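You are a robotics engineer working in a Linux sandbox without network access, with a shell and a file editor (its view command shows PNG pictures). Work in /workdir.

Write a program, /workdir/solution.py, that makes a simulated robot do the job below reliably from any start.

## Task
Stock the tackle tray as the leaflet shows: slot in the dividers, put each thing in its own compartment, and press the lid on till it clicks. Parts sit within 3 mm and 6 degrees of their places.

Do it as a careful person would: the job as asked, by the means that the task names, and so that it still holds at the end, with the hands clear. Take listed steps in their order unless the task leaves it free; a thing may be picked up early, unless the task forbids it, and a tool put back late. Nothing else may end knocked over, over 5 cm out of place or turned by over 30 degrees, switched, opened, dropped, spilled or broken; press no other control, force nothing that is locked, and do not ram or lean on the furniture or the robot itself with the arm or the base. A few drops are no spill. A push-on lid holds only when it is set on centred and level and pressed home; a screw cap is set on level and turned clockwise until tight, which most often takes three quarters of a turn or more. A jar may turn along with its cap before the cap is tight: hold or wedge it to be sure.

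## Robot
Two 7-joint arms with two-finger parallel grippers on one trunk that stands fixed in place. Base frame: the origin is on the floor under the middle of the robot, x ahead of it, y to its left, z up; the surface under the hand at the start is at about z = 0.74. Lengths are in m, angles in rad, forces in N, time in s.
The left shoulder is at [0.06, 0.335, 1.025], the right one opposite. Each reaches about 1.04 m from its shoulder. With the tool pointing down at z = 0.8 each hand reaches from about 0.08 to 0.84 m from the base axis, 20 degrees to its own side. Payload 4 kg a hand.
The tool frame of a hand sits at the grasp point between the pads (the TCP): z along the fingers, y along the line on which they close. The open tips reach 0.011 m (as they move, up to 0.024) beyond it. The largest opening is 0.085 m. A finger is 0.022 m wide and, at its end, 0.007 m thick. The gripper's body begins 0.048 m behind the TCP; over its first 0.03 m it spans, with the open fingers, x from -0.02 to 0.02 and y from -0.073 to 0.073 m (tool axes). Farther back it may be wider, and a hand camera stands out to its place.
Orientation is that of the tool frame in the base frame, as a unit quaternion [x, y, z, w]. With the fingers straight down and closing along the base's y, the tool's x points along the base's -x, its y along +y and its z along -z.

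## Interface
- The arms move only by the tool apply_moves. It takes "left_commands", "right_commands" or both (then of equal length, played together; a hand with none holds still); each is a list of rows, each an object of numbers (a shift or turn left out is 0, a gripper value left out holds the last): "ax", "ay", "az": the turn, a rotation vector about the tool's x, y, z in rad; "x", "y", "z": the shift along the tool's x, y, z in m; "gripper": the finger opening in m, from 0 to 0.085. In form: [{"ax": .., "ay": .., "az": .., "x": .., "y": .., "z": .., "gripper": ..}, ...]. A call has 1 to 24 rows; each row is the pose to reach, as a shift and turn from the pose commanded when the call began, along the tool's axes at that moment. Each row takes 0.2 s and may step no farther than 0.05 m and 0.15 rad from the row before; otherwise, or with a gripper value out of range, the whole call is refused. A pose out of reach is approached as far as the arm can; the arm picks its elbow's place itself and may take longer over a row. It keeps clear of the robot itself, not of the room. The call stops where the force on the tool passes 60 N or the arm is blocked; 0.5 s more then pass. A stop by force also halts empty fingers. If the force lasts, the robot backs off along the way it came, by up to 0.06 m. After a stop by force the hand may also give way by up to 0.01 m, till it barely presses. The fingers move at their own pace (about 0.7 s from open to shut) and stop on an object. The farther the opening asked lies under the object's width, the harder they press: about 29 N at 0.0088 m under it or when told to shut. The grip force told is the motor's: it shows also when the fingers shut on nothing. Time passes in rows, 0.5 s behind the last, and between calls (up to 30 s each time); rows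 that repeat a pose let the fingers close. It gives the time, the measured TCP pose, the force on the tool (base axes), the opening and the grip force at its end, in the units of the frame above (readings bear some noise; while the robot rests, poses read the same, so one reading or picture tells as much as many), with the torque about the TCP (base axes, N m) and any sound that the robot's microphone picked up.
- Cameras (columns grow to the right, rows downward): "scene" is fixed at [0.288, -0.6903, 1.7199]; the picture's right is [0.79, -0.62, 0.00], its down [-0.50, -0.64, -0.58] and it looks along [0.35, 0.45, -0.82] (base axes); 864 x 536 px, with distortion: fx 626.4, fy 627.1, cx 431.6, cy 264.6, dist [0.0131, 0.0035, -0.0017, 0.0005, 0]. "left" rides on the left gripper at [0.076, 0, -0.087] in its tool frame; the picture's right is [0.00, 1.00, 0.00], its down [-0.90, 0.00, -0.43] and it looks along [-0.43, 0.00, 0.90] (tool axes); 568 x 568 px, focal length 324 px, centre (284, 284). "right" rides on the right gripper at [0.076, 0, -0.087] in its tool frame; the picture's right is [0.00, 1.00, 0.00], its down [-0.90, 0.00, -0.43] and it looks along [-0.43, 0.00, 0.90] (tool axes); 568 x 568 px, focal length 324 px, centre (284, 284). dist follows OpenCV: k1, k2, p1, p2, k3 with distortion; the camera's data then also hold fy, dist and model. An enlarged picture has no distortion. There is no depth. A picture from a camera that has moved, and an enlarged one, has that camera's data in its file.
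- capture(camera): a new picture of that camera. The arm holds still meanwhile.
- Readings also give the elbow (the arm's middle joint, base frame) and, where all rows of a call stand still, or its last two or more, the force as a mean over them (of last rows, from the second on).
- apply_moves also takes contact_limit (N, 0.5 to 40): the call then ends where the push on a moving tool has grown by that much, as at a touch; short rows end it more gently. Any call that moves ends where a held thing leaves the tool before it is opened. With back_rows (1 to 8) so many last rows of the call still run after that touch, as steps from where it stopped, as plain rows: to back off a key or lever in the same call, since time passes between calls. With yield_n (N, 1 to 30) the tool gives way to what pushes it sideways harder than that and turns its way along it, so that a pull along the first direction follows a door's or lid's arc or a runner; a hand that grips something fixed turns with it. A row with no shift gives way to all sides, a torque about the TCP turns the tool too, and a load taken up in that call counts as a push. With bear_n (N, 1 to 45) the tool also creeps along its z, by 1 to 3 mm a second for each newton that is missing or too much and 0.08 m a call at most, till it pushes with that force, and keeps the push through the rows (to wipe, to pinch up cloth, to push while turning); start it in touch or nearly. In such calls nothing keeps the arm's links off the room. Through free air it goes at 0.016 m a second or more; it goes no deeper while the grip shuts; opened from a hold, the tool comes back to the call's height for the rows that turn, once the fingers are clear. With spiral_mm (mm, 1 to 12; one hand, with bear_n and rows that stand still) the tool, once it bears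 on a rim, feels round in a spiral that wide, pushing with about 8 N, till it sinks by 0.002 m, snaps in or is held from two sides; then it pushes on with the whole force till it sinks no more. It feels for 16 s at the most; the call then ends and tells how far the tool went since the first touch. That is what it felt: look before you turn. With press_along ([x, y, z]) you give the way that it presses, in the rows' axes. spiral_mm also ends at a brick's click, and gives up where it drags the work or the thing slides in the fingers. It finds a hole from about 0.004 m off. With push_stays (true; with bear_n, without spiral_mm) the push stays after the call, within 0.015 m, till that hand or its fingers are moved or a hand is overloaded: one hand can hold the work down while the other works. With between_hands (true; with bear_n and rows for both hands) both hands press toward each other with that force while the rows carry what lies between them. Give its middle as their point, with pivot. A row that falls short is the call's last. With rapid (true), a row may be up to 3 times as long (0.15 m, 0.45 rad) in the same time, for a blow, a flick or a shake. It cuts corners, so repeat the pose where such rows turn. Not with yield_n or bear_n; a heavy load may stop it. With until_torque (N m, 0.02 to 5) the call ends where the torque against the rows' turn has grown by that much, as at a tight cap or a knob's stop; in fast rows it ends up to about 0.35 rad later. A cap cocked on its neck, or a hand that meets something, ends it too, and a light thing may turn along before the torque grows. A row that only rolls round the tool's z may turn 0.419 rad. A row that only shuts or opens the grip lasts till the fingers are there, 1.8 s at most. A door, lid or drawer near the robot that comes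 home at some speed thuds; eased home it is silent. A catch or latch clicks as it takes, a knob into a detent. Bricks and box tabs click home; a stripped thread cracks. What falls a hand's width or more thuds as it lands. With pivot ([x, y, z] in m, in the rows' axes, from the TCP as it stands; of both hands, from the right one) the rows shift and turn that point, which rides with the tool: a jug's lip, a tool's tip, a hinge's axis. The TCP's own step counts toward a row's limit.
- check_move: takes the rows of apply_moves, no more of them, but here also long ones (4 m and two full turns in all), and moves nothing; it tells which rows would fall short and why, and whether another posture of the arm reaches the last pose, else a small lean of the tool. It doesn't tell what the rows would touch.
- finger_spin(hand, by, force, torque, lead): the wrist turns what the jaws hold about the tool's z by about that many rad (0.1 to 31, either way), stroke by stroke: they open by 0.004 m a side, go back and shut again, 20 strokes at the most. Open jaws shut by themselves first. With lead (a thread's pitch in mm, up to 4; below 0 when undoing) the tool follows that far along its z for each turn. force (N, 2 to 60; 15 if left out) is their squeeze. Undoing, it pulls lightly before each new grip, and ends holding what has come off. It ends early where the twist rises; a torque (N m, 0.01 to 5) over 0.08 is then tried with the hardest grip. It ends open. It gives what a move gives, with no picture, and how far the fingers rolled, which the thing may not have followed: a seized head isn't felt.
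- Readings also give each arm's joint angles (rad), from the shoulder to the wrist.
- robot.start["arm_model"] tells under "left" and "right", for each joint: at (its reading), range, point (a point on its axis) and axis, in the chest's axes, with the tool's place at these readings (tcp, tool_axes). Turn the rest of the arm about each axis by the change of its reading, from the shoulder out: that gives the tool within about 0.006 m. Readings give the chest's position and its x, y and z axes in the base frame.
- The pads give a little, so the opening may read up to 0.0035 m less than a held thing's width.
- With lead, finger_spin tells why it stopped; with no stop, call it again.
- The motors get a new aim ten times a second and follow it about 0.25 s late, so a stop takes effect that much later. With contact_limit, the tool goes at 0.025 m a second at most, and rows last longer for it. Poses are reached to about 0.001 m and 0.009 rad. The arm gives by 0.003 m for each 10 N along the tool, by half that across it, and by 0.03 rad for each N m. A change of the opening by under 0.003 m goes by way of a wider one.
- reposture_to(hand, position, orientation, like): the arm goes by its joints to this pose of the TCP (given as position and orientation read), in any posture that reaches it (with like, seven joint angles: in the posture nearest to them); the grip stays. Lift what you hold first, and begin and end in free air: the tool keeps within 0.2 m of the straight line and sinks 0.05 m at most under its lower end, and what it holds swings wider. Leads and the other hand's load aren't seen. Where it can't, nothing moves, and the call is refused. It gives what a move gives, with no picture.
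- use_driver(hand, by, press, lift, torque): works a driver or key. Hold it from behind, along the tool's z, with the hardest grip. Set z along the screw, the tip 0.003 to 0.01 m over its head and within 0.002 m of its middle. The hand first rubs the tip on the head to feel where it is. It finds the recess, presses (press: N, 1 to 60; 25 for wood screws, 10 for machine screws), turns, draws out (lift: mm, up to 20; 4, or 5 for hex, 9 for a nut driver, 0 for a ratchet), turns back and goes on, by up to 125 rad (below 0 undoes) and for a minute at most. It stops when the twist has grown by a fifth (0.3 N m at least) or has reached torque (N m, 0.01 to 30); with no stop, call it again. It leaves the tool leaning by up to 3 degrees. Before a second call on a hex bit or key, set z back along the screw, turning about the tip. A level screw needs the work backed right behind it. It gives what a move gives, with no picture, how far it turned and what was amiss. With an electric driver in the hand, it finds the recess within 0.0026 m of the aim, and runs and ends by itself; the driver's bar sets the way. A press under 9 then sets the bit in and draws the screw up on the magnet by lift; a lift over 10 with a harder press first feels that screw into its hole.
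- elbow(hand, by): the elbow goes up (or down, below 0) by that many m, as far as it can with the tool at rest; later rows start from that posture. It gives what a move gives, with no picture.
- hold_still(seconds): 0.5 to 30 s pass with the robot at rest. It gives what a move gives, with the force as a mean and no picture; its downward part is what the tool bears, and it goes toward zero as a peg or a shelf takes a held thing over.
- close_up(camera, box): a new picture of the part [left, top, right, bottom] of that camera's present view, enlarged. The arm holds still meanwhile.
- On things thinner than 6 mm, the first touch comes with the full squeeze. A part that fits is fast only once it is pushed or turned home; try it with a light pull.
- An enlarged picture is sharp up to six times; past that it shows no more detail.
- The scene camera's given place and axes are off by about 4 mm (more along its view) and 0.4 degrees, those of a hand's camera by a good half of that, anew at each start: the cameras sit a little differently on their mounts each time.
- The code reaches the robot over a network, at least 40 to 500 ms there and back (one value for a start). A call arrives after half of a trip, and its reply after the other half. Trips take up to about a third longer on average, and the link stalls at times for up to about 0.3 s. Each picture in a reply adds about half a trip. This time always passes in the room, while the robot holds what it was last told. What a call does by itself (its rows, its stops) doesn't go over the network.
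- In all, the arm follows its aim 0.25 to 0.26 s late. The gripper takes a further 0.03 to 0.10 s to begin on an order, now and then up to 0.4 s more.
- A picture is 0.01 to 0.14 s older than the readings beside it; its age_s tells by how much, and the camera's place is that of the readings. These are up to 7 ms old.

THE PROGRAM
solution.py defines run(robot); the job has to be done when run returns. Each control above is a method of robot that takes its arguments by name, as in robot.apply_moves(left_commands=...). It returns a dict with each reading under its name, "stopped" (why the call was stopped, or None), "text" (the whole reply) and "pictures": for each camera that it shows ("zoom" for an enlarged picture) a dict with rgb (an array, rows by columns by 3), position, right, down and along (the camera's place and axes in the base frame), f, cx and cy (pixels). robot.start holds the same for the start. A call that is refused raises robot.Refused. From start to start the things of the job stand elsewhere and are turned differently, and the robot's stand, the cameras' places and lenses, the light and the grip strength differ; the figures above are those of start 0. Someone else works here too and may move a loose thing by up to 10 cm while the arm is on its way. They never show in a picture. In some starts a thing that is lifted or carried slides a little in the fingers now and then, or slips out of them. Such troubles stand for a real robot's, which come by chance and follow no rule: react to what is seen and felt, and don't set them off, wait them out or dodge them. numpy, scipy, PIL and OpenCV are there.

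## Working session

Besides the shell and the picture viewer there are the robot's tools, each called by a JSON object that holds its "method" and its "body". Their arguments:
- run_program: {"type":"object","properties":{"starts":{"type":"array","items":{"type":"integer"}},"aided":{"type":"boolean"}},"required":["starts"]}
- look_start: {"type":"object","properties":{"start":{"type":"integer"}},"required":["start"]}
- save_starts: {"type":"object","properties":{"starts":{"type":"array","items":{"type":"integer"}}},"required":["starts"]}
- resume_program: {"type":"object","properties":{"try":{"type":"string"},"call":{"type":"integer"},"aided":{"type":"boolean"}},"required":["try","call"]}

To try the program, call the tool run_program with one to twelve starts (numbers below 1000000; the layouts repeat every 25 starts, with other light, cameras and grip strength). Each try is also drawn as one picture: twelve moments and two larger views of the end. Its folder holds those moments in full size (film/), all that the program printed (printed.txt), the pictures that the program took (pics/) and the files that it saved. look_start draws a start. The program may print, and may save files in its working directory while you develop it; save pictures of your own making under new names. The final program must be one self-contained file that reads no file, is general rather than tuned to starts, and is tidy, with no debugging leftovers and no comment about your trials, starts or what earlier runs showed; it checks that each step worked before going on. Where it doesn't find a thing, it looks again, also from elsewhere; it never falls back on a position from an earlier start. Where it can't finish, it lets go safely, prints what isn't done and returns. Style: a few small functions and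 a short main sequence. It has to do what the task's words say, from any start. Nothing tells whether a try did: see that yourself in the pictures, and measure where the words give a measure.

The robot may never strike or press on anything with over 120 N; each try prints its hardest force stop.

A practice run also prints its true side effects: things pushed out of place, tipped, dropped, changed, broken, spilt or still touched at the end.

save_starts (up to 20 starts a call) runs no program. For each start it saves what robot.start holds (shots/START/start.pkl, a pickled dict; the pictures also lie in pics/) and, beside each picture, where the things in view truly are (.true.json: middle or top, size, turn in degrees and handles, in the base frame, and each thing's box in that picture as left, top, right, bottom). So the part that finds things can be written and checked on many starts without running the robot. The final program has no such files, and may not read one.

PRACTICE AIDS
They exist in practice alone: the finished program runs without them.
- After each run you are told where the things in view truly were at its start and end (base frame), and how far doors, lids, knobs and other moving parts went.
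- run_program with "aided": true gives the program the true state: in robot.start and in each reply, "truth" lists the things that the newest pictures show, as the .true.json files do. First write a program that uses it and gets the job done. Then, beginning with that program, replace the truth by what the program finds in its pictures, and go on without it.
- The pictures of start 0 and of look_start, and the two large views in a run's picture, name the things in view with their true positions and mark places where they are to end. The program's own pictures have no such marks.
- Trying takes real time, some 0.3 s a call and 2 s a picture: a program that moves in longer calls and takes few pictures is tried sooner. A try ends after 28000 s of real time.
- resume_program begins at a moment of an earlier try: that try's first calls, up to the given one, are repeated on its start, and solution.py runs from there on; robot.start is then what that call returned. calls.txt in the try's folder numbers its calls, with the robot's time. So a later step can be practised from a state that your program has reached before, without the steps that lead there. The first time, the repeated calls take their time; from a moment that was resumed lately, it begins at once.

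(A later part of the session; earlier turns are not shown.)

View /workdir/view/a.jpg

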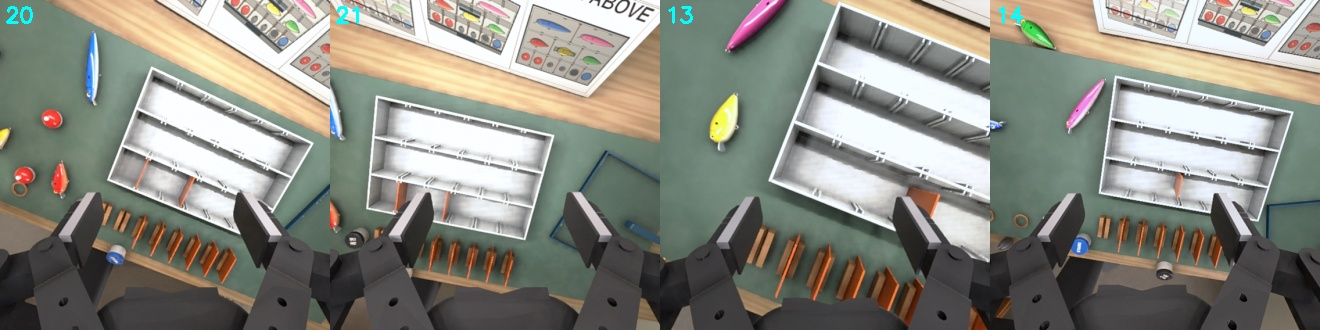

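```bash
cd /workdir && ls && ls src bak && wc -l src/*.py && mkdir -p bak/030 && cp src/*.py bak/030/ && cat src/a_base.py
```

```text
__pycache__
bak
cal22.npy
dr.py
dv.sh
e1.py
e2.py
ed.py
fit0.py
geo0.py
hist.py
lg.sh
lib0.py
mk.sh
mont.py
off.py
pics
runs
shots
sm.sh
solution.py
src
start0
t1.py
t10.py
t11.py
t12.py
t13.py
t14.py
t15.py
t16.py
t17.py
t18.pkl
t18.py
t19.py
t2.py
t20.pkl
t20.py
t21.py
t22.py
t23.py
t24.py
t25.py
t3.py
t4.py
t5.py
t6.py
t7.py
t8.py
t9.py
th.sh
undef.py
view
vw.py
bak:
016
019
020
021

src:
a_base.py
b_tray.py
c_div.py
d_shape.py
dbg.py
e_find.py
f_move.py
g_lid.py
h_main.py
x_collect.py
x_div.py
x_drop.py
x_fing.py
x_full.py
x_plain.py
x_prof.py
x_res.py
   525 src/a_base.py
   161 src/b_tray.py
   236 src/c_div.py
   220 src/d_shape.py
    37 src/dbg.py
   194 src/e_find.py
   349 src/f_move.py
   108 src/g_lid.py
    22 src/h_main.py
    26 src/x_collect.py
    14 src/x_div.py
    19 src/x_drop.py
    22 src/x_fing.py
     7 src/x_full.py
     7 src/x_plain.py
    32 src/x_prof.py
    24 src/x_res.py
  2003 total
"""Stock the tackle tray as the leaflet shows: dividers, then tackle, then the lid."""
import itertools
from contextlib import suppress
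from dataclasses import dataclass, replace

import cv2
import numpy as np
from scipy import ndimage
from scipy.optimize import least_squares
from scipy.spatial import ConvexHull
from scipy.spatial.transform import Rotation

# The robot (lengths in m, angles in rad).
SHOULDER = {"left": np.array([0.06, 0.335, 1.025]), "right": np.array([0.06, -0.335, 1.025])}
WRIST = 0.31                      # from the TCP back to the wrist
STRETCH = (0.30, 0.715)           # comfortable distances from shoulder to wrist
FULL_STRETCH = 0.724
POSTURE = [-0.58, 0.36, 0.0, 1.65, 0.0, 1.15, 0.0]      # joint angles of a parked arm
CAMERA = np.array([0.076, 0.0, -0.087])
CAMERA_TILT, FOCAL, SIDE = 0.445, 323.8, 568

# Heights of the table, the mat on it and the tray on that.
TABLE = 0.74
MAT = TABLE + 0.010
FLOOR = MAT + 0.004
RIM = MAT + 0.040
TRAVEL = RIM + 0.07

TOLERANCE = np.array([0.003, np.radians(6)])
X, Y, Z = np.eye(3)


class Trouble(Exception):
    """A step did not go as planned."""


class Slip(Trouble):
    """What a hand held has left it."""


class Short(Trouble):
    """An arm could not reach the pose asked of it."""


# ---------------------------------------------------------------- geometry

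def unit(v):
    return v / np.maximum(np.linalg.norm(v, axis=-1, keepdims=True), 1e-12)


def wrap(angle):
    return (angle + np.pi) % (2 * np.pi) - np.pi


def bearing(v):
    return np.arctan2(v[..., 1], v[..., 0])


def turn(vector):
    return Rotation.from_rotvec(vector).as_matrix()


def turn_of(matrix):
    return Rotation.from_matrix(matrix[:3, :3]).as_rotvec()


def swing(a, b):
    """The shortest turn that takes direction a to b, as a rotation vector."""
    axis = np.cross(a, b)
    return unit(axis) * np.arctan2(np.linalg.norm(axis), a @ b)


def frame(position=(0, 0, 0), axes=np.eye(3)):
    """A pose as a 4 x 4 matrix, or a stack of them."""
    pose = np.tile(np.eye(4), np.broadcast_shapes(np.shape(position)[:-1], np.shape(axes)[:-2]) + (1, 1))
    pose[..., :3, :3], pose[..., :3, 3] = axes, position
    return pose


def shifted(pose, by):
    return frame(by) @ pose


def nudged(pose, step):
    """The pose shifted by step[:3] and turned by step[3:], along its own axes."""
    return pose @ frame(step[:3], turn(step[3:]))


def spun(pose, angle):
    """The pose, or poses, turned on the spot about the vertical."""
    return frame(pose[..., :3, 3], turn(angle * Z) @ pose[..., :3, :3])


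def cocked(pose, corner, shift, tilt):
    """The pose tipped about one of its corners and shifted, along its own axes."""
    return pose @ frame(np.add(corner, shift), turn(tilt)) @ frame(np.negative(corner))


def between(a, b):
    """The step that nudges pose a to pose b."""
    relative = np.linalg.inv(a) @ b
    return np.r_[relative[:3, 3], turn_of(relative)]


def apart(a, b):
    """Distance and angle between two poses."""
    return np.linalg.norm(between(a, b).reshape(2, 3), axis=1)


def placed(pose, points):
    return np.asarray(points) @ pose[:3, :3].T + pose[:3, 3]


def attitude(heading, lean=(0, 0, 0)):
    """Tool axes: fingers down and camera toward heading, then all tipped by lean."""
    return turn(lean) @ turn(heading * Z) @ np.diag([1.0, -1.0, -1.0])


def box(low, high):
    return np.array(list(itertools.product(*zip(low, high))), float)


def tip_length(gap):
    """How far the finger tips reach beyond the TCP; they swing on an arc."""
    return np.sqrt(0.057 ** 2 - (gap / 2 - 0.005) ** 2) - 0.0326


def pinch(point, axes, gap):
    """The tool pose that has the middle of the finger tips at the point."""
    return frame(point - tip_length(gap) * axes[..., 2], axes)


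def hand_boxes(gap):
    """Boxes round a hand, in its tool frame: pads, their backs and the links, in pairs; then body and camera."""
    inner, tip = gap / 2, tip_length(gap)
    finger = [box((-0.011, inner, tip - 0.038), (0.011, inner + 0.007, tip)),
              box((-0.007, inner, tip - 0.038), (0.007, inner + 0.014, tip - 0.007)),
              np.r_[box((-0.014, inner, tip - 0.038), (0.014, inner + 0.024, 0))[::2],
                    box((-0.02, inner, -0.048), (0.02, 0.06 + 0.3 * inner, 0))[::2]]]
    return [part * [1, side, 1] for part in finger for side in (1, -1)] + [
        box((-0.038, -0.065, -0.16), (0.038, 0.065, -0.048)), box((-0.06, -0.03, -0.125), (0.1, 0.03, -0.075))]


# ---------------------------------------------------------------- pictures

class View:
    """A hand camera's picture, with the camera's mounting error and colour cast taken out."""

    def __init__(self, picture, arm):
        axes = np.array([picture["right"], picture["down"], picture["along"]]).T
        self.given = frame(picture["position"], turn(turn_of(axes)))
        self.pose = nudged(self.given, arm.mount)
        self.rgb = picture["rgb"].astype(np.float32) / arm.cast
        self.grey = self.rgb.mean(2)
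        self.focal = picture["f"]
        self.centre = np.array([picture["cx"], picture["cy"]]) - 0.5
        self.free = np.ones(self.rgb.shape[:2], np.uint8)
        self.free[max(0, int(self.centre[1] + 0.6 * self.focal)):] = 0
        self.hide(placed(arm.pose, hand_boxes(arm.gap)[:6]))
        self.hide(placed(arm.other.pose, hand_boxes(arm.other.gap)))
        self.free = cv2.erode(self.free, np.ones((int(self.focal / 80) + 3,) * 2), borderValue=0)

    def hide(self, boxes):
        for corners in boxes:
            if placed(np.linalg.inv(self.pose), corners)[:, 2].min() > 0.02:
                cv2.fillConvexPoly(self.free, cv2.convexHull(self.project(corners).astype(np.int32)), 0)

    def project(self, points, camera=None):
        camera = self.pose if camera is None else camera
        local = (points - camera[:3, 3]) @ camera[:3, :3]
        return local[..., :2] / np.maximum(local[..., 2:], 1e-3) * self.focal + self.centre

    def shows(self, points):
        """Which points lie in the picture and not behind a hand."""
        return sample(self.free, self.project(points)) > 0

    def colours(self, points):
        return sample(self.rgb, self.project(points))


def sample(image, pixels):
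    sheet = np.clip(pixels, -9, 9999).astype(np.float32).reshape(len(pixels), -1, 2)
    values = cv2.remap(image, sheet, None, cv2.INTER_LINEAR, borderMode=cv2.BORDER_REPLICATE)
    return values.reshape(pixels.shape[:-1] + image.shape[2:])


class Grid:
    """A level patch of the bench, cut into square cells."""

    def __init__(self, middle, half, cell=0.001):
        self.cell, self.corner = cell, np.asarray(middle[:2]) - half
        self.shape = tuple(np.round(2 * np.broadcast_to(half, 2) / cell).astype(int))

    def points(self, z, cells=None):
        cells = np.moveaxis(np.indices(self.shape), 0, -1) if cells is None else np.asarray(cells)
        return np.concatenate([self.corner + cells * self.cell, np.full(cells.shape[:-1] + (1,), z)], -1)

    def cells(self, points):
        cells = np.round((points[..., :2] - self.corner) / self.cell).astype(np.int32)
        return np.clip(cells, 0, np.array(self.shape, np.int32) - 1)

    def read(self, image, points):
        return image[tuple(np.moveaxis(self.cells(points), -1, 0))]

    def fill(self, image, corners, value):
        return cv2.fillConvexPoly(image, cv2.convexHull(self.cells(corners)[:, ::-1].copy()), float(value))

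    def picture(self, view, z):
        """The view as seen from straight above, true for height z, and where it is valid."""
        points = self.points(z)
        return view.colours(points), view.shows(points)


def find_blobs(view, mask, z, least):
    """Patches of a mask, of that area at least, as if they lay at height z: (pose, length)."""
    grid = Grid(view.pose[:3, 3], 0.35)
    points = grid.points(z)
    flat = (sample(mask, view.project(points)) > 0.5) & view.shows(points)
    blobs = []
    for contour in cv2.findContours(flat.T.astype(np.uint8), cv2.RETR_EXTERNAL, cv2.CHAIN_APPROX_SIMPLE)[0]:
        if cv2.contourArea(contour) * grid.cell ** 2 > least:
            middle, sides, angle = cv2.minAreaRect(contour)
            pose = frame(grid.points(z, middle), turn(np.radians(angle + 90 * (sides[1] > sides[0])) * Z))
            blobs.append((pose, (max(sides) + 1) * grid.cell))
    return blobs


def find_pattern(grid, response, z, points, yaws):
    """The level pose at which the pattern of points best matches a response map, and how well."""
    half = np.linalg.norm(points[:, :2], axis=1).max() + 0.01
    patch, best = Grid((0, 0), half, grid.cell), (-1.0, None)
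    response = np.pad(cv2.GaussianBlur(response.astype(np.float32), (0, 0), 1), patch.shape[0] // 2)
    for yaw in yaws:
        pattern = np.zeros(patch.shape, np.float32)
        pattern[tuple(patch.cells(points @ turn(yaw * Z).T).T)] = 1
        match = cv2.matchTemplate(response, pattern / pattern.sum(), cv2.TM_CCORR)
        if match.max() > best[0]:
            best = match.max(), frame(grid.points(z, np.unravel_index(match.argmax(), match.shape)), turn(yaw * Z))
    return best[::-1]


def find_edges(view, image, points, inward, reach):
    """Search across an outline for its edges; inward holds its normals in the picture.

    A grey image has to grow brighter inward; in a colour image any change counts.
    Gives the edges' pixels and strengths."""
    scale = view.focal / np.linalg.norm(points.mean(0) - view.pose[:3, 3])
    span = max(2.0, reach * scale) + 1
    steps = np.arange(-span, span, 0.5)
    lines = view.project(points)[:, None] + inward[:, None] * steps[:, None]
    along = inward[:, None, ::-1] * [-1, 1]
    profile = np.mean([sample(image, lines + k * along) for k in (-2, -1, 0, 1, 2)], axis=0)
    slope = 2 * ndimage.gaussian_filter1d(profile, 1.5, axis=1, order=1, mode="nearest")
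    slope = slope if slope.ndim == 2 else np.linalg.norm(slope, axis=2)
    peak = 1 + (slope * (1 - 0.6 * (steps / span) ** 2))[:, 1:-1].argmax(1)
    before, top, after = (slope[np.arange(len(peak)), peak + k] for k in (-1, 0, 1))
    offset = steps[peak] + 0.5 * np.clip(0.5 * (before - after) / np.minimum(before - 2 * top + after, -1e-9), -1, 1)
    return view.project(points) + inward * offset[:, None], top * view.shows(points)


def along_lines(lines, spacing):
    """Points along lines given as (start, end), and the lines' directions there."""
    rows = []
    for start, end in np.array(lines, float):
        count = max(2, round(np.linalg.norm(end - start) / spacing))
        rows += [(point, unit(end - start)) for point in np.linspace(start, end, count)]
    return np.moveaxis(np.array(rows), 1, 0)


def match_strips(view, image, pose, strips, width, reach, least):
    """Pair the middles of level, bright strips with the picture: (view, points, pixels, normals)."""
    points, along = strips
    aside = np.cross(Z, along) * width / 2
    here = view.project(placed(pose, points))
    normal = unit(view.project(placed(pose, points + 1e-3 * along)) - here)[:, ::-1] * [1, -1]
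    (one, rise), (other, fall) = (find_edges(view, image, placed(pose, points - k * aside), k * normal, reach) for k in (1, -1))
    expected = ((view.project(placed(pose, points + 2 * aside)) - here) * normal).sum(1)
    good = (np.minimum(rise, fall) > least) & (abs(((other - one) * normal).sum(1) - expected) < 1.5 + 0.3 * expected)
    return view, points[good], (one + other)[good] / 2, normal[good]


def outline(view, pose, shape, count=100):
    """Points evenly round a convex shape's silhouette, and the inward normals in the picture."""
    pixels = view.project(placed(pose, shape))
    hull = cv2.convexHull(pixels.astype(np.float32), returnPoints=False)[:, 0]
    hull = np.r_[hull, hull[0]]
    sides = np.diff(pixels[hull], axis=0)
    run = np.r_[0, np.cumsum(np.linalg.norm(sides, axis=1))]
    at = (np.arange(count) + 0.5) / count * run[-1]
    points = np.stack([np.interp(at, run, shape[hull, k]) for k in range(3)], 1)
    return points, unit(sides[np.searchsorted(run, at) - 1])[:, ::-1] * [-1, 1]


def match_outline(view, image, pose, shape, reach, least):
    points, normal = outline(view, pose, shape)
    pixels, strength = find_edges(view, image, placed(pose, points), normal, reach)
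    return view, points[strength > least], pixels[strength > least], normal[strength > least]


def misfit(matches, pose, mount=None):
    """How far, in mm, each matched point lies from its edge."""
    parts = []
    for view, points, pixels, normal in matches:
        camera = view.pose if mount is None else nudged(view.given, mount)
        points = placed(pose, points)
        size = 1000 * np.linalg.norm(points - view.pose[:3, 3], axis=1) / view.focal
        parts.append(((view.project(points, camera) - pixels) * normal).sum(1) * size)
    return np.concatenate(parts)


def solve(errors, leeway, reach):
    """Robust least squares for a step whose entries are expected to be of about the size leeway."""
    leeway, scale = np.asarray(leeway, float), 250 * reach

    def softened(x):
        e = errors(x * leeway) / scale
        return np.r_[np.sign(e) * np.sqrt(np.log1p(e * e)), x]

    return least_squares(softened, np.zeros(len(leeway)), method="lm", max_nfev=12 * len(leeway), xtol=1e-4).x * leeway


def fit_pose(match, views, pose, leeway, reaches):
    """Draw a pose onto the edges that match() finds; gives it and the number of points that fit."""
    for reach in reaches:
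        matches = [match(view, pose, reach) for view in views]
        pose = nudged(pose, solve(lambda step: misfit(matches, nudged(pose, step)), leeway, reach))
    return pose, (abs(misfit(matches, pose)) < 0.6).sum() / len(views)


# ---------------------------------------------------------------- arms

class Arm:
    def __init__(self, robot, side):
        self.robot, self.side, self.shoulder, self.other = robot, side, SHOULDER[side], None
        self.mount, self.cast = np.zeros(6), np.ones(3, np.float32)
        self.read(robot.start)
        self.aim = self.pose
        self.taken_at = self.opening = None       # the tool's pose and opening as it took what it holds

    def read(self, reply):
        self.reply = reply
        self.pose = frame(reply[self.side + "_position"], Rotation.from_quat(reply[self.side + "_orientation"]).as_matrix())
        self.gap = reply[self.side + "_finger_gap"]
        self.force = np.array(reply[self.side + "_contact_force"])

    def wrist(self, pose):
        """The wrist's place, from the shoulder."""
        return pose[..., :3, 3] - WRIST * pose[..., :3, 2] - self.shoulder

    def roll(self, pose):
        """About how far the wrist is rolled: the tool's heading, counted from straight out."""
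        heading = np.arctan2(pose[..., 1, 0] + pose[..., 0, 1], pose[..., 0, 0] - pose[..., 1, 1])
        return wrap(heading - bearing(self.wrist(pose)))

    def angles(self, pose, roll=0.0):
        """Heading and lean of a tool pose, the heading unwound so that the wrist is rolled by about roll."""
        return np.r_[bearing(self.wrist(pose)) + roll + wrap(self.roll(pose) - roll), swing(-Z, pose[:3, 2])]

    def stretch(self, pose):
        return np.linalg.norm(self.wrist(pose), axis=-1)

    def reaches(self, pose, most=STRETCH[1]):
        return (STRETCH[0] < self.stretch(pose)) & (self.stretch(pose) < most) & (abs(self.roll(pose)) < 2.6)

    def serves(self, pose):
        """Whether the arm reaches the pose and the way down to it, at full stretch if need be."""
        return self.reaches(pose, FULL_STRETCH) & self.reaches(shifted(pose, 0.06 * Z), FULL_STRETCH)

    def eased(self, pose):
        """The pose, leaning outward as far as reach demands."""
        leans = np.outer(np.arange(0, 1, 0.02), unit(np.cross(pose[:3, 3] - self.shoulder, Z)))
        poses = frame(pose[:3, 3], turn(leans) @ pose[:3, :3])
        return poses[(self.stretch(poses) < STRETCH[1]).argmax()]

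    def path(self, goals, pace):
        """Poses, a row apart, that lead through the goals without winding the wrist past its stop."""
        roll = self.reply[self.side + "_joint angles"][6] * (0.5 if self.side == "right" else -0.5)
        here, poses = np.r_[self.aim[:3, 3], self.angles(self.aim, roll)], []
        for goal in goals:
            there = np.r_[goal[:3, 3], self.angles(goal)]
            way = there - here
            rows = int(max(np.linalg.norm(way[:3]) / pace, (abs(way[3]) + np.linalg.norm(way[4:])) / min(0.145, 25 * pace))) + 1
            poses += [frame(s[:3], attitude(s[3], s[4:])) for s in np.linspace(here, there, rows + 1)[1:]]
            here = there
        return poses

    def play(self, poses, gap=None, **options):
        """Send poses as rows; tells whether they all ran without a stop."""
        for first in range(0, len(poses), 24):
            part = poses[first:first + 24]
            rows = [dict(zip(("x", "y", "z", "ax", "ay", "az"), between(self.aim, pose).tolist())) for pose in part]
            if gap is not None:
                rows[0]["gripper"] = float(gap)
            self.read(self.robot.apply_moves(**{self.side + "_commands": rows}, **options))
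            if "out of reach" in self.reply["text"] and (apart(self.pose, part[-1]) > (0.003, 0.02)).any() and not self.reply["stopped"]:
                self.aim = self.pose
                print('  short',extra(self),self.reply[self.side + "_joint angles"])
                raise Short(f"the {self.side} arm fell short")
            if self.reply["stopped"]:
                self.aim = self.pose
                if "left the tool" in self.reply["stopped"]:
                    self.taken_at = None
                    raise Slip("what was held slipped out")
                return False
            self.aim = part[-1]
        return True

    def move(self, *goals, gap=None, pace=0.04, rest=1):
        if not self.play(self.path(goals, pace) + [goals[-1]] * rest, gap):
            raise Trouble(self.reply["stopped"])

    def feel(self, *goals, limit=4.0, pace=0.005):
        """Move gently until something is touched; tells whether the last goal was reached."""
        return self.play(self.path(goals, pace), contact_limit=limit)

    def lower(self, goal, beyond):
        """Go down by touch to the goal or a little beyond, checking an early touch; gives the height left."""
        for limit in (2.5, 3, 3.5):
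            if self.feel(shifted(goal, -beyond * Z), limit=limit, pace=0.003) or (self.pose - goal)[2, 3] < 0.001:
                break
        return (self.pose - goal)[2, 3]

    def travel(self, goal, gap=None):
        """Rise, cross above everything on the bench and come to the goal."""
        if (apart(self.aim, goal) < 1e-4).all():
            return
        over = [self.eased(shifted(pose, (TRAVEL - pose[2, 3]) * Z)) for pose in (self.aim, goal) if pose[2, 3] < TRAVEL]
        if self.aim[2, 3] < TRAVEL - 0.01 and gap is not None:
            self.move(over.pop(0), rest=0)
        self.move(*over, goal, gap=gap)

    def home_in(self, goal, within=0.0006):
        """Work off the little that friction leaves between the tool and its goal."""
        for _ in range(4):
            self.aim = self.pose
            if np.linalg.norm((self.pose - goal)[:2, 3]) < within:
                return
            self.move(goal, pace=0.005)

    def slide(self, goal):
        """Bear down on what the tool touches, and move level to the goal."""
        for _ in range(4):
            path = self.path([shifted(goal, (self.aim - goal)[2, 3] * Z)], 0.002)
            self.play(([self.aim] * 6 + path + path[-1:] * 2)[:24], bear_n=3.0, press_along=(-self.aim[2, :3]).tolist())
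            self.aim = self.pose
            print('  slid',(self.pose-goal)[:3,3]*1e3,self.force,extra(self))
            if np.linalg.norm((self.pose - goal)[:2, 3]) < 0.0006:
                return

    def grip(self, gap):
        self.play([self.aim] * 2, gap)

    def take(self, goal, width):
        """Go the last of the way by touch and shut the fingers on something of that width."""
        if not self.feel(goal):   # leave the tips room to swing forward as they shut
            self.move(nudged(self.aim, [0, 0, tip_length(self.gap) - tip_length(width) - 0.0004, 0, 0, 0]))
            if apart(self.pose, goal)[0] > 0.007:
                raise Trouble("the fingers met something")
        self.opening = self.gap
        self.grip(0)
        self.aim = self.taken_at = self.pose
        if not 0.6 * width < self.gap < width + 0.004:
            self.release(self.opening)
            raise Trouble("the fingers took no proper hold")

    def release(self, gap):
        """Open the fingers that far and draw them back."""
        self.grip(gap)
        print('  released',gap,self.gap)
        self.taken_at = None
        back = nudged(self.aim, [0, 0, -0.015, 0, 0, 0])
        self.move(back, shifted(back, 0.025 * Z), pace=0.006, rest=0)

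    def put_back(self):
        """Set down whatever is still held where it was taken."""
        if self.taken_at is not None and self.gap > 0.001:
            if apart(self.pose, self.taken_at)[0] > 0.003:
                self.travel(shifted(self.taken_at, 0.03 * Z))
                self.feel(self.taken_at)
            self.release(self.opening)
        self.taken_at = None

    def flipped(self):
        """Whether the wrist has gone over into its other posture, in which it cannot roll freely."""
        angles = self.reply[self.side + "_joint angles"]
        return abs(angles[4]) > 1.9 or angles[5] < 0

    def park(self):
        spot = self.shoulder * [0, 1.7, 0] + [0.42, 0, 0.98]
        axes = attitude(bearing(spot - self.shoulder))
        with suppress(Short):
            self.travel(frame(spot, axes))
        if self.flipped() or apart(self.pose, frame(spot, axes))[1] > 0.05:
            print('  REPOSTURE',self.side,self.reply[self.side + "_joint angles"])
            self.read(self.robot.reposture_to(hand=self.side, position=spot.tolist(), like=POSTURE,
                                              orientation=Rotation.from_matrix(axes).as_quat().tolist()))
            self.aim = self.pose

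    def snap(self, point=None, size=None):
        """A picture from where the hand is; enlarged to a field of that size round the point, if given."""
        if point is None:
            return View(self.robot.capture(camera=self.side)["pictures"][self.side], self)
        local = turn(CAMERA_TILT * Y) @ (placed(np.linalg.inv(self.pose), point) - CAMERA)
        half = int(np.clip(FOCAL * size / 2 * np.linalg.norm(local) / local[2] ** 2, 48, SIDE / 2))
        column, row = np.clip(SIDE / 2 + FOCAL * np.array([local[1], -local[0]]) / local[2], half, SIDE - half).astype(int).tolist()
        reply = self.robot.close_up(camera=self.side, box=[column - half, row - half, column + half, row + half])
        return View(reply["pictures"]["zoom"], self)

    def face(self, point, distance, twist=0.0, slant=0.0):
        """Point the camera at the point, slanting that much from the vertical along the heading.

        The heading is twist from straight out. Where reach demands it, the hand leans."""
        if self.flipped():
            self.park()
        out = unit((point - self.shoulder) * [1, 1, 0])
        for lean in sorted(np.arange(-1.2, 0.6, 0.04), key=abs):
            axes = turn(lean * np.cross(Z, out)) @ attitude(bearing(out) + twist) @ turn((CAMERA_TILT + slant) * Y)
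            sight = axes @ turn(-CAMERA_TILT * Y) @ Z
            near = point - axes @ CAMERA
            pose = frame(near - sight * max(distance, (near[2] - TRAVEL) / sight[2]), axes)
            if self.reaches(pose):
                return self.travel(pose, gap=0.085)
        raise Trouble(f"the {self.side} arm cannot look there")
```

```bash
cd /workdir && cat src/b_tray.py
```

```text
# ---------------------------------------------------------------- the tray
# Its frame lies in the middle of its rim: x across the lanes, away from the robot; y along them.

TRAY_HALF = np.array([0.0925, 0.1375])
TRAY_RIM = box((*-TRAY_HALF, 0), (*TRAY_HALF, 0))
WALL, LANE, SLOT = 0.0025, 0.06083, 0.045
WALLS_X, ENDS_Y = LANE * np.array([-1.5, -0.5, 0.5, 1.5]), (TRAY_HALF[1] - WALL / 2) * np.array([-1, 1])
WALL_TOPS = along_lines([[(x, (k + 0.2) * SLOT, 0), (x, (k + 0.8) * SLOT, 0)] for x in WALLS_X for k in range(-3, 3)]
                        + [[(x - 0.024, y, 0), (x + 0.024, y, 0)] for x in (-LANE, 0, LANE) for y in ENDS_Y], 0.004)
RIB_TOPS = along_lines([[(x + side * 0.0255, y, -0.001), (x + side * 0.028, y, -0.001)] for x in (-LANE, 0, LANE)
                        for side in (-1, 1) for y in np.add.outer(SLOT * np.arange(-2, 3), [-0.0032, 0.0032]).flat], 1)
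RIBS = np.array([box((x + side * 0.0246, y - 0.004, 0), (x + side * LANE / 2, y + 0.004, 0))
                 for x in (-LANE, 0, LANE) for side in (-1, 1) for y in SLOT * np.arange(-2, 3)])
LEVEL = np.array([0.01, 0.01, 0, 0, 0, 0.05])


def match_ribs(view, pose, reach):
    return match_strips(view, view.grey, pose, RIB_TOPS, 0.0013, reach, 4)


def match_tray(view, pose, reach):
    walls = match_strips(view, view.grey, pose, WALL_TOPS, WALL, reach, 4)
    if reach > 0.0025:
        return walls
    return view, *(np.concatenate(pair) for pair in zip(walls[1:], match_ribs(view, pose, reach)[1:]))


def spot_tray(view):
    """Roughly where the tray is: its wall tops make a ladder of thin white lines."""
    grid = Grid(view.pose[:3, 3], 0.4, 0.002)
    image, valid = grid.picture(view, RIM)
    thin = cv2.morphologyEx(image.min(2), cv2.MORPH_TOPHAT, np.ones((5, 5)))
    pose, score = find_pattern(grid, np.minimum(thin / 50, 1) * valid, RIM, WALL_TOPS[0], np.radians(np.arange(-45, 46, 1.5)))
    return pose if score > 0.2 else None


def find_tray(arm):
    for spot in ((0.66, -0.2), (0.66, -0.4), (0.66, 0.0), (0.5, -0.2)):
        arm.face(np.array([*spot, RIM]), 0.36, slant=-0.25)
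        view = arm.snap()
        tray = spot_tray(view)
        if tray is not None:
            return tray
    raise Trouble("the tray was not found")


def calibrate(arm, views, tray, leeway):
    """Find the camera's mounting error and colour cast, and the tray, from views of the tray."""
    loose = [0.01] * 3 + [0.02] * 3
    poses = [fit_pose(match_tray, [view], tray, loose, (0.008, 0.004, 0.002))[0] for view in views]
    matches = [match_tray(view, pose, 0.001) for view, pose in zip(views, poses)]
    for reach in (0.01, 0.003, 0.001):
        step = solve(lambda s: misfit(matches, nudged(tray, s[:6]), arm.mount + s[6:]), [*leeway, *loose], reach)
        tray, arm.mount = nudged(tray, step[:6]), arm.mount + step[6:]
    errors = abs(misfit(matches, tray, arm.mount))
    print('  calibrated',len(errors),np.median(errors),show(tray),clock())
    if len(errors) < 150 or np.median(errors) > 0.4:
        raise Trouble(f"the {arm.side} camera's views of the tray disagree")
    white = np.median(views[-1].colours(placed(tray, Grid((0, 0.07), 0.05, 0.004).points(0))), axis=(0, 1))
    arm.cast = arm.cast * white / white.mean()
    return tray


def circle_tray(arm, tray):
    views = []
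    for twist, slant, y in ((1.4, -0.3, 0.07), (0, -0.3, -0.07), (0, 0.2, 0.07), (-1.4, -0.3, 0.07)):
        point = placed(tray, (-0.02, y, 0))
        arm.face(point, 0.2, twist, slant)
        views.append(arm.snap(point, 0.2))
    return views


class Bench:
    """The two arms and what is known of the tray."""

    def __init__(self, robot):
        self.left, self.right = Arm(robot, "left"), Arm(robot, "right")
        self.left.other, self.right.other = self.right, self.left
        self.tray, self.rack, self.upset, self.mishaps = None, [], False, 0

    def calibrate(self):
        self.left.park()
        tray = find_tray(self.right)
        self.tray = calibrate(self.right, circle_tray(self.right, tray), tray, LEVEL)
        self.right.park()
        calibrate(self.left, circle_tray(self.left, self.tray), self.tray, LEVEL)

    def watch(self, arm):
        """Hold the arm's camera on the tray from its own side, out of the other arm's way."""
        side = np.sign(arm.shoulder[1])
        point = np.round(self.tray[:3, 3] + 0.06 * side * Y, 2)
        arm.face(point, 0.42, side * np.pi / 2 - bearing(point - arm.shoulder), -0.95)

    def make_way(self, arm, point):
        """Take the other arm out of the way of work at the point."""
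        if np.sign(arm.other.shoulder[1]) * (point[1] - self.tray[1, 3]) > TRAY_HALF[1]:
            arm.other.park()
        else:
            self.watch(arm.other)

    def arm_for(self, point):
        """The arm nearer to the point, with the other out of its way."""
        arm = self.left if point[1] > 0.14 or np.linalg.norm((point - self.right.shoulder)[:2]) > 0.8 else self.right
        self.make_way(arm, point)
        return arm

    def refit_tray(self, *views):
        """The tray's pose near the known one. Its ribs show whether it is right along the lanes, too."""
        fits = []
        for shift in sorted(0.003 * np.arange(-3, 4), key=abs):
            tray, _ = fit_pose(match_tray, views, self.tray @ frame(shift * Y), LEVEL, (0.006, 0.002, 0.001))
            ribs = misfit([match_ribs(view, tray, 0.001) for view in views], tray)
            share = (abs(ribs) < 0.6).sum() / max(8, sum(view.shows(placed(tray, RIB_TOPS[0])).sum() for view in views))
            if share > 0.75:
                return tray
            fits.append((share, tray))
        share, tray = max(fits, key=lambda fit: fit[0])
        print('  RIBS',[v.n for v in views],[round(float(f[0]),2) for f in fits])
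        if share < 0.45:
            raise Trouble("the tray is not where it was")
        return tray

    def two_views(self, arm, point, size):
        """Enlarged views of a point over the tray from both hands, made to agree on where the tray is."""
        self.watch(arm.other)
        self.tray = self.refit_tray(arm.snap())
        views = [arm.snap(point, size), arm.other.snap(point, max(size, 0.15))]
        views[1].pose = self.tray @ np.linalg.inv(self.refit_tray(views[1])) @ views[1].pose
        return views

    def recover(self):
        """After a mishap: empty the hands and look where the tray is."""
        self.withdraw()
        if self.tray is not None:
            self.tray = find_tray(self.right)
            self.right.face(self.tray[:3, 3], 0.25, slant=-0.2)
            self.tray = self.refit_tray(self.right.snap())

    def attempt(self, step, *arguments, tries=4):
        """Do a step, recovering and trying again if it fails; tells whether it worked."""
        for _ in range(tries):
            try:
                if self.upset:
                    self.recover()
                step(*arguments)
                self.upset = False
                return True
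            except (Trouble, self.left.robot.Refused) as trouble:
                print(f"Trouble: {trouble}.",'at',self.left.pose[:3,3]*1e3,self.right.pose[:3,3]*1e3,'t',max(self.left.reply['t'],self.right.reply['t']))
                self.upset, self.mishaps = True, self.mishaps + 1
        return False

    def withdraw(self):
        for arm in (self.left, self.right):
            arm.put_back()
            arm.park()

    def in_tray(self, pose, margin=0.0):
        return (abs(between(self.tray, pose)[:2]) < TRAY_HALF + margin).all()
```

```bash
cd /workdir && cat src/c_div.py
```

```text
# ---------------------------------------------------------------- dividers

DIVIDER_HALF = np.array([0.02865, 0.001, 0.017])
DIVIDER = box(-DIVIDER_HALF, DIVIDER_HALF)
DIVIDER_TOP = along_lines([[(-0.026, 0, 0.017), (0.026, 0, 0.017)]], 0.002)
HOLDER = box((-0.021, -0.011, 0), (0.021, 0.011, 0))                                   # in which one stands in the rack
RACK_SPOTS = [(-0.17, 0), (-0.17, -0.11), (-0.17, 0.11), (-0.17, -0.2)]                # to look at, from the tray
TRAY_SPOTS = [(-0.03, 0.06), (0.03, -0.06)]
SLOTS = [(-1, 2), (-1, 1), (0, 1), (-1, 0), (1, 0), (-1, -1), (0, -1), (-1, -2)]      # lane, slot
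UPRIGHTS = frame(axes=Rotation.from_euler("XZ", list(itertools.product((90, -90), (0, 180))), degrees=True).as_matrix())


def slot_place(lane, slot):
    return frame((lane * LANE, slot * SLOT, FLOOR + DIVIDER_HALF[2] - RIM))


def orange(rgb):
    red, green, blue = np.moveaxis(cv2.GaussianBlur(rgb, (0, 0), 0.8), -1, 0)
    return ((red > 2.0 * green + 4) & (red > 2.5 * blue) & (green > blue + 0.05 * red)).astype(np.float32)


def match_divider(view, pose, reach):
    if reach > 0.001:
        return match_outline(view, orange(view.rgb), pose, DIVIDER, reach, 0.15)
    return match_outline(view, view.rgb, pose, DIVIDER, reach, 4)


def match_divider_top(view, pose, reach):
    return match_strips(view, view.rgb[..., 0].copy(), pose, DIVIDER_TOP, 0.002, reach, 2)


def spot_dividers(bench, view):
    """Rough poses of the dividers that stand outside the tray."""
    return [frame(pose[:3, 3] * [1, 1, 0] + (MAT + DIVIDER_HALF[2]) * Z, turn(wrap(2 * bearing(pose[:, 0])) / 2 * Z))
            for pose, length in find_blobs(view, orange(view.rgb), MAT + 0.022, 3e-5) if 0.045 < length < 0.09 and not bench.in_tray(pose)]


def fit_divider_top(view, pose):
    pose, count = fit_pose(match_divider_top, [view], pose, LEVEL, (0.005, 0.002))
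    return pose if count > 12 else None


def standing_dividers(bench):
    """Look along the rack and give the poses of the dividers that seem to stand in it, from the left."""
    for x, y in RACK_SPOTS:
        bench.right.face(placed(bench.tray, (x, y, 0)), 0.22, slant=-0.2)
        view, standing = bench.right.snap(), []
        for rough in spot_dividers(bench, view) + bench.rack:
            pose = fit_divider_top(view, rough)
            for known in (standing, bench.rack):
                if pose is not None and all(apart(pose, other)[0] > 0.015 for other in known):
                    known.append(pose)
        yield from sorted(standing, key=lambda pose: -pose[1, 3])


def top_holds(bench, place):
    """The tool's poses in the frame of a divider whose top it pinches, leaning at least as reach to the place demands."""
    holds = pinch(0.003 * Z, attitude(0, np.outer(np.arange(0, 0.6, 0.03), -Y)), 0)
    return holds[bench.right.reaches(shifted(bench.tray @ place @ holds, 0.07 * Z)).argmax():]


def end_holds():
    """The same with the fingers' corners on a divider's ends, leaning so that the hand can turn it from flat to upright."""
    axes = attitude(np.pi / 2, np.outer(np.linspace(0.7, 0.98, 5), X))
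    return pinch([0, 0.004, DIVIDER_HALF[2] - 0.005] - 0.011 * axes[:, :, 0], axes, PLATE.width)


def take_from_rack(bench, hold):
    """Take the next divider that a close look shows standing in the rack; tells whether there was one."""
    arm = bench.right
    for rough in standing_dividers(bench):
        arm.travel(shifted(rough @ hold, 0.04 * Z), gap=0.016)
        pose = fit_divider_top(arm.snap(rough[:3, 3], 0.09), rough)
        if pose is None: print('  NOT CONFIRMED',show(rough),len(LOG)-1)
        if pose is not None:
            arm.move(shifted(pose @ hold, 0.02 * Z))
            arm.home_in(shifted(pose @ hold, 0.02 * Z))
            arm.take(pose @ hold, 2 * DIVIDER_HALF[1])
            print('  took',show(pose),round(arm.gap*1e3,1),between(pose@hold,arm.pose)*1e3)
            return True
    return False


def find_stray(tackle, slotted, spots, tray_only):
    """A divider that has fallen, or None. Its compartment is the stretch of lane that the slotted ones leave it."""
    bench, stray = tackle.bench, Thing("fallen divider", PLATE, "orange", 0, (0, 0), doubted=True)
    for x, y in spots:
        bench.watch(bench.left)
        bench.right.face(placed(bench.tray, (x, y, 0)), 0.3, slant=-0.2)
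        view = bench.right.snap()
        view.hide([placed(bench.tray @ slot_place(*where), DIVIDER * [1, 3, 1]) for where in slotted])
        for stray.pose, length in find_blobs(view, orange(view.rgb), MAT + 0.01, 1.5e-4):
            if 0.033 < length < 0.09 and (bench.in_tray(stray.pose) or not tray_only) and tackle.inspect(stray):
                x, y = between(bench.tray, stray.pose)[:2] / (LANE, SLOT)
                stray.lane, ends = round(x), sorted([-3, 3] + [slot for lane, slot in slotted if lane == round(x)])
                stray.span = next((span for span in zip(ends, ends[1:]) if span[0] < y < span[1] and abs(x) < 1.5), (0, 0))
                return stray
    return None


def best_pinch(arm, relief, poses, width):
    """The easiest of these pinches on a fallen divider, as a move that has no end yet."""
    gap, barred = max(width + 0.006, 0.014), ~arm.serves(poses) | (abs(poses[:, 2, 1]) > 0.5)
    costs = np.dot((1000, 100), relief.sweep(poses, gap, width)) + 3 * awkwardness(arm, poses) + 100 * barred
    return Move(costs.min(), arm, gap, poses[costs.argmin()], None)


def best_hold(arm, relief, pose, tops):
    """The easiest hold with which a divider that lies so can go into its slot: (move, hold, width)."""
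    holds = [(hold, 2 * DIVIDER_HALF[1]) for hold in tops[::3]] + [(hold, PLATE.width) for hold in end_holds()]
    return min(((best_pinch(arm, relief, pose @ UPRIGHTS @ hold, width), hold, width) for hold, width in holds),
               key=lambda way: way[0].cost + 12 * way[1][2, 2])


def bring_into_clear(tackle, stray, relief):
    """Lift a fallen divider by its edges and lay it on the open mat, or else draw it to where there is more room."""
    arm, axes, spot, ways = tackle.bench.right, attitudes(bearing(stray.pose[:, 0])), relief.free_spot(), []
    yaw = min(np.arange(12) * np.pi / 12, key=lambda yaw: best_hold(arm, relief, frame(spot, turn(yaw * Z)), [])[0].cost)
    for edge, width, heading in zip(stray.pose[:3].T, np.ptp(PLATE.hull, axis=0), (yaw - np.pi / 2, yaw - np.pi * (yaw > 2))):
        square = axes[abs(axes[:, :, 1] @ edge) > 0.99]
        if len(square):
            move = best_pinch(arm, relief, pinch(stray.pose[:3, 3] + 0.002 * square[:, :, 2], square, width), width)
            put = pinch(spot, attitude(heading), width)
            ways.append((replace(move, put=shifted(put, (MAT - foot(PLATE, put @ np.linalg.inv(move.pick) @ stray.pose)) * Z)), width))
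    move, width = min(ways, key=lambda way: way[0].cost, default=(None, 0))
    print('  lift',[round(m.cost,1) for m,_ in ways],move and att(move.pick),spot,yaw)
    if move and move.cost < 9 + 2 * stray.moves:
        carry(tackle.bench, stray, move, width)
    else:
        drag(tackle, stray, stray if tackle.bench.in_tray(stray.pose) else None)


def take_stray(tackle, stray, tops):
    """Take a fallen divider, bringing it into the clear first if need be; gives the hold."""
    for stray.moves in range(4):
        relief = Relief(tackle, stray)
        move, hold, width = best_hold(tackle.bench.right, relief, stray.pose, tops)
        print('  fallen',round(move.cost,1),width,att(move.pick))
        if move.cost < 15 + 2 * stray.moves:
            held = pick_up(tackle.bench, stray, move, width)
            return hold @ np.linalg.inv(held @ np.linalg.inv(stray.pose) @ move.pick)
        bring_into_clear(tackle, stray, relief)
        if not tackle.inspect(stray):
            break
    raise Trouble("the fallen divider could not be taken")


def measure_hold(bench, hold, by_ends):
    """The tool's pose in the frame of the divider that it holds, as the cameras see it."""
    arm = bench.right
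    pose = arm.pose @ np.linalg.inv(hold)
    views = bench.two_views(arm, pose[:3, 3], 0.1)
    leeway = [0.001, 0.003, 0.005, 0.2, 0.1, 0.05] if by_ends else [0.005, 0.0001, 0.005, 0.002, 0.1, 0.002]
    pose, count = fit_pose(match_divider, views[not by_ends:], pose, leeway, (0.008, 0.004, 0.002, 0.0006, 0.0006))
    print('  in hand',between(arm.pose @ np.linalg.inv(hold),pose)*1e3,count,[v.n for v in views],'tray',show(bench.tray))
    if count < 40:
        raise Trouble("the divider is not in the fingers")
    return np.linalg.inv(pose) @ arm.pose


def enter_slot(bench, place, hold, by_ends):
    """Dip one corner of the held divider into its groove, and level it so that the other follows."""
    arm = bench.right

    def at(x, z, tilt=0.0):
        return cocked(bench.tray @ place, -DIVIDER_HALF * [1, 0, 1], (x, 0, z), -tilt * Y) @ hold

    bench.watch(arm.other)
    arm.travel(at(0.0012, 0.052, 0.14))
    for _ in range(7):
        arm.move(at(0.0012, 0.052, 0.14), at(0.0012, 0.042, 0.14), pace=0.005)
        believed, hold = hold, measure_hold(bench, hold, by_ends)
        if by_ends and apart(believed, hold)[1] > 0.06:
            continue
        arm.home_in(at(0.0012, 0.04, 0.14))
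        if (arm.feel(at(0.0012, 0.04, 0.14), at(0.0012, 0.0325, 0.14), limit=3, pace=0.001)
                and arm.feel(at(-0.001, 0.0325, 0.14), at(-0.0012, 0.031), at(-0.0007, 0.027), limit=6, pace=0.001)
                and (by_ends or push_home(arm, at(-0.0007, 0)))):
            return arm.release(arm.gap + 0.01)
        print('  BLOCKED',(arm.pose-at(0,0))[:3,3]*1e3,extra(arm))
        arm.move(shifted(arm.aim, (at(0, 0.045) - arm.aim)[2, 3] * Z), pace=0.005, rest=0)
    raise Trouble("the divider does not go into its slot")


def push_home(arm, home):
    """Push a divider down its grooves; tells whether the tool got to the pose at which it stands on the floor."""
    for limit in (8, 15):
        arm.feel(shifted(home, -0.005 * Z), limit=limit, pace=0.003)
        print('  seat',(arm.pose-home)[:3,3]*1e3,extra(arm))
        if (arm.pose - home)[2, 3] < 0.0015 + limit / 15000:
            return True
    return False


def press_down(bench, place):
    """Press home a divider that was let go at the top of its grooves."""
    arm, home = bench.right, bench.tray @ place @ pinch(DIVIDER_HALF * Z, attitude(np.pi / 2), 0.01)
    arm.travel(shifted(arm.eased(home), 0.035 * Z), gap=0.01)
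    push_home(arm, arm.eased(home))
    arm.face(home[:3, 3], 0.15)


def is_slotted(bench, place):
    """Whether a divider stands in the place, as the right hand's camera sees it from where it is."""
    view = bench.right.snap()
    bench.tray = bench.refit_tray(view)
    pose = fit_divider_top(view, bench.tray @ place)
    print('  check',view.n,None if pose is None else between(bench.tray @ place,pose)*1e3)
    return pose is not None and (apart(pose, bench.tray @ place) < TOLERANCE).all()


def slot_divider(tackle, count):
    """Put the next divider into its slot, so many being in already."""
    bench, place, stray = tackle.bench, slot_place(*SLOTS[count]), None
    tops = top_holds(bench, place)
    print('divider',count)
    bench.watch(bench.left)
    if bench.upset:               # one that slipped may have dropped into its slot, or be in the way in the tray
        bench.right.face((bench.tray @ place)[:3, 3], 0.15)
        if is_slotted(bench, place):
            return
        stray = find_stray(tackle, SLOTS[:count], TRAY_SPOTS, tray_only=True)
    if stray is None and take_from_rack(bench, tops[0]):
        hold = tops[0]
    else:
        tackle.chart()
        stray = stray or find_stray(tackle, SLOTS[:count], RACK_SPOTS + TRAY_SPOTS + BESIDE_TRAY[:4], tray_only=False)
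        if stray is None:
            raise Trouble("no divider was found")
        hold = take_stray(tackle, stray, tops)
    by_ends = bench.right.gap > DIVIDER_HALF[0]
    enter_slot(bench, place, hold, by_ends)
    if by_ends:
        press_down(bench, place)
    if not is_slotted(bench, place):
        raise Trouble("the divider does not stand in its slot")
```

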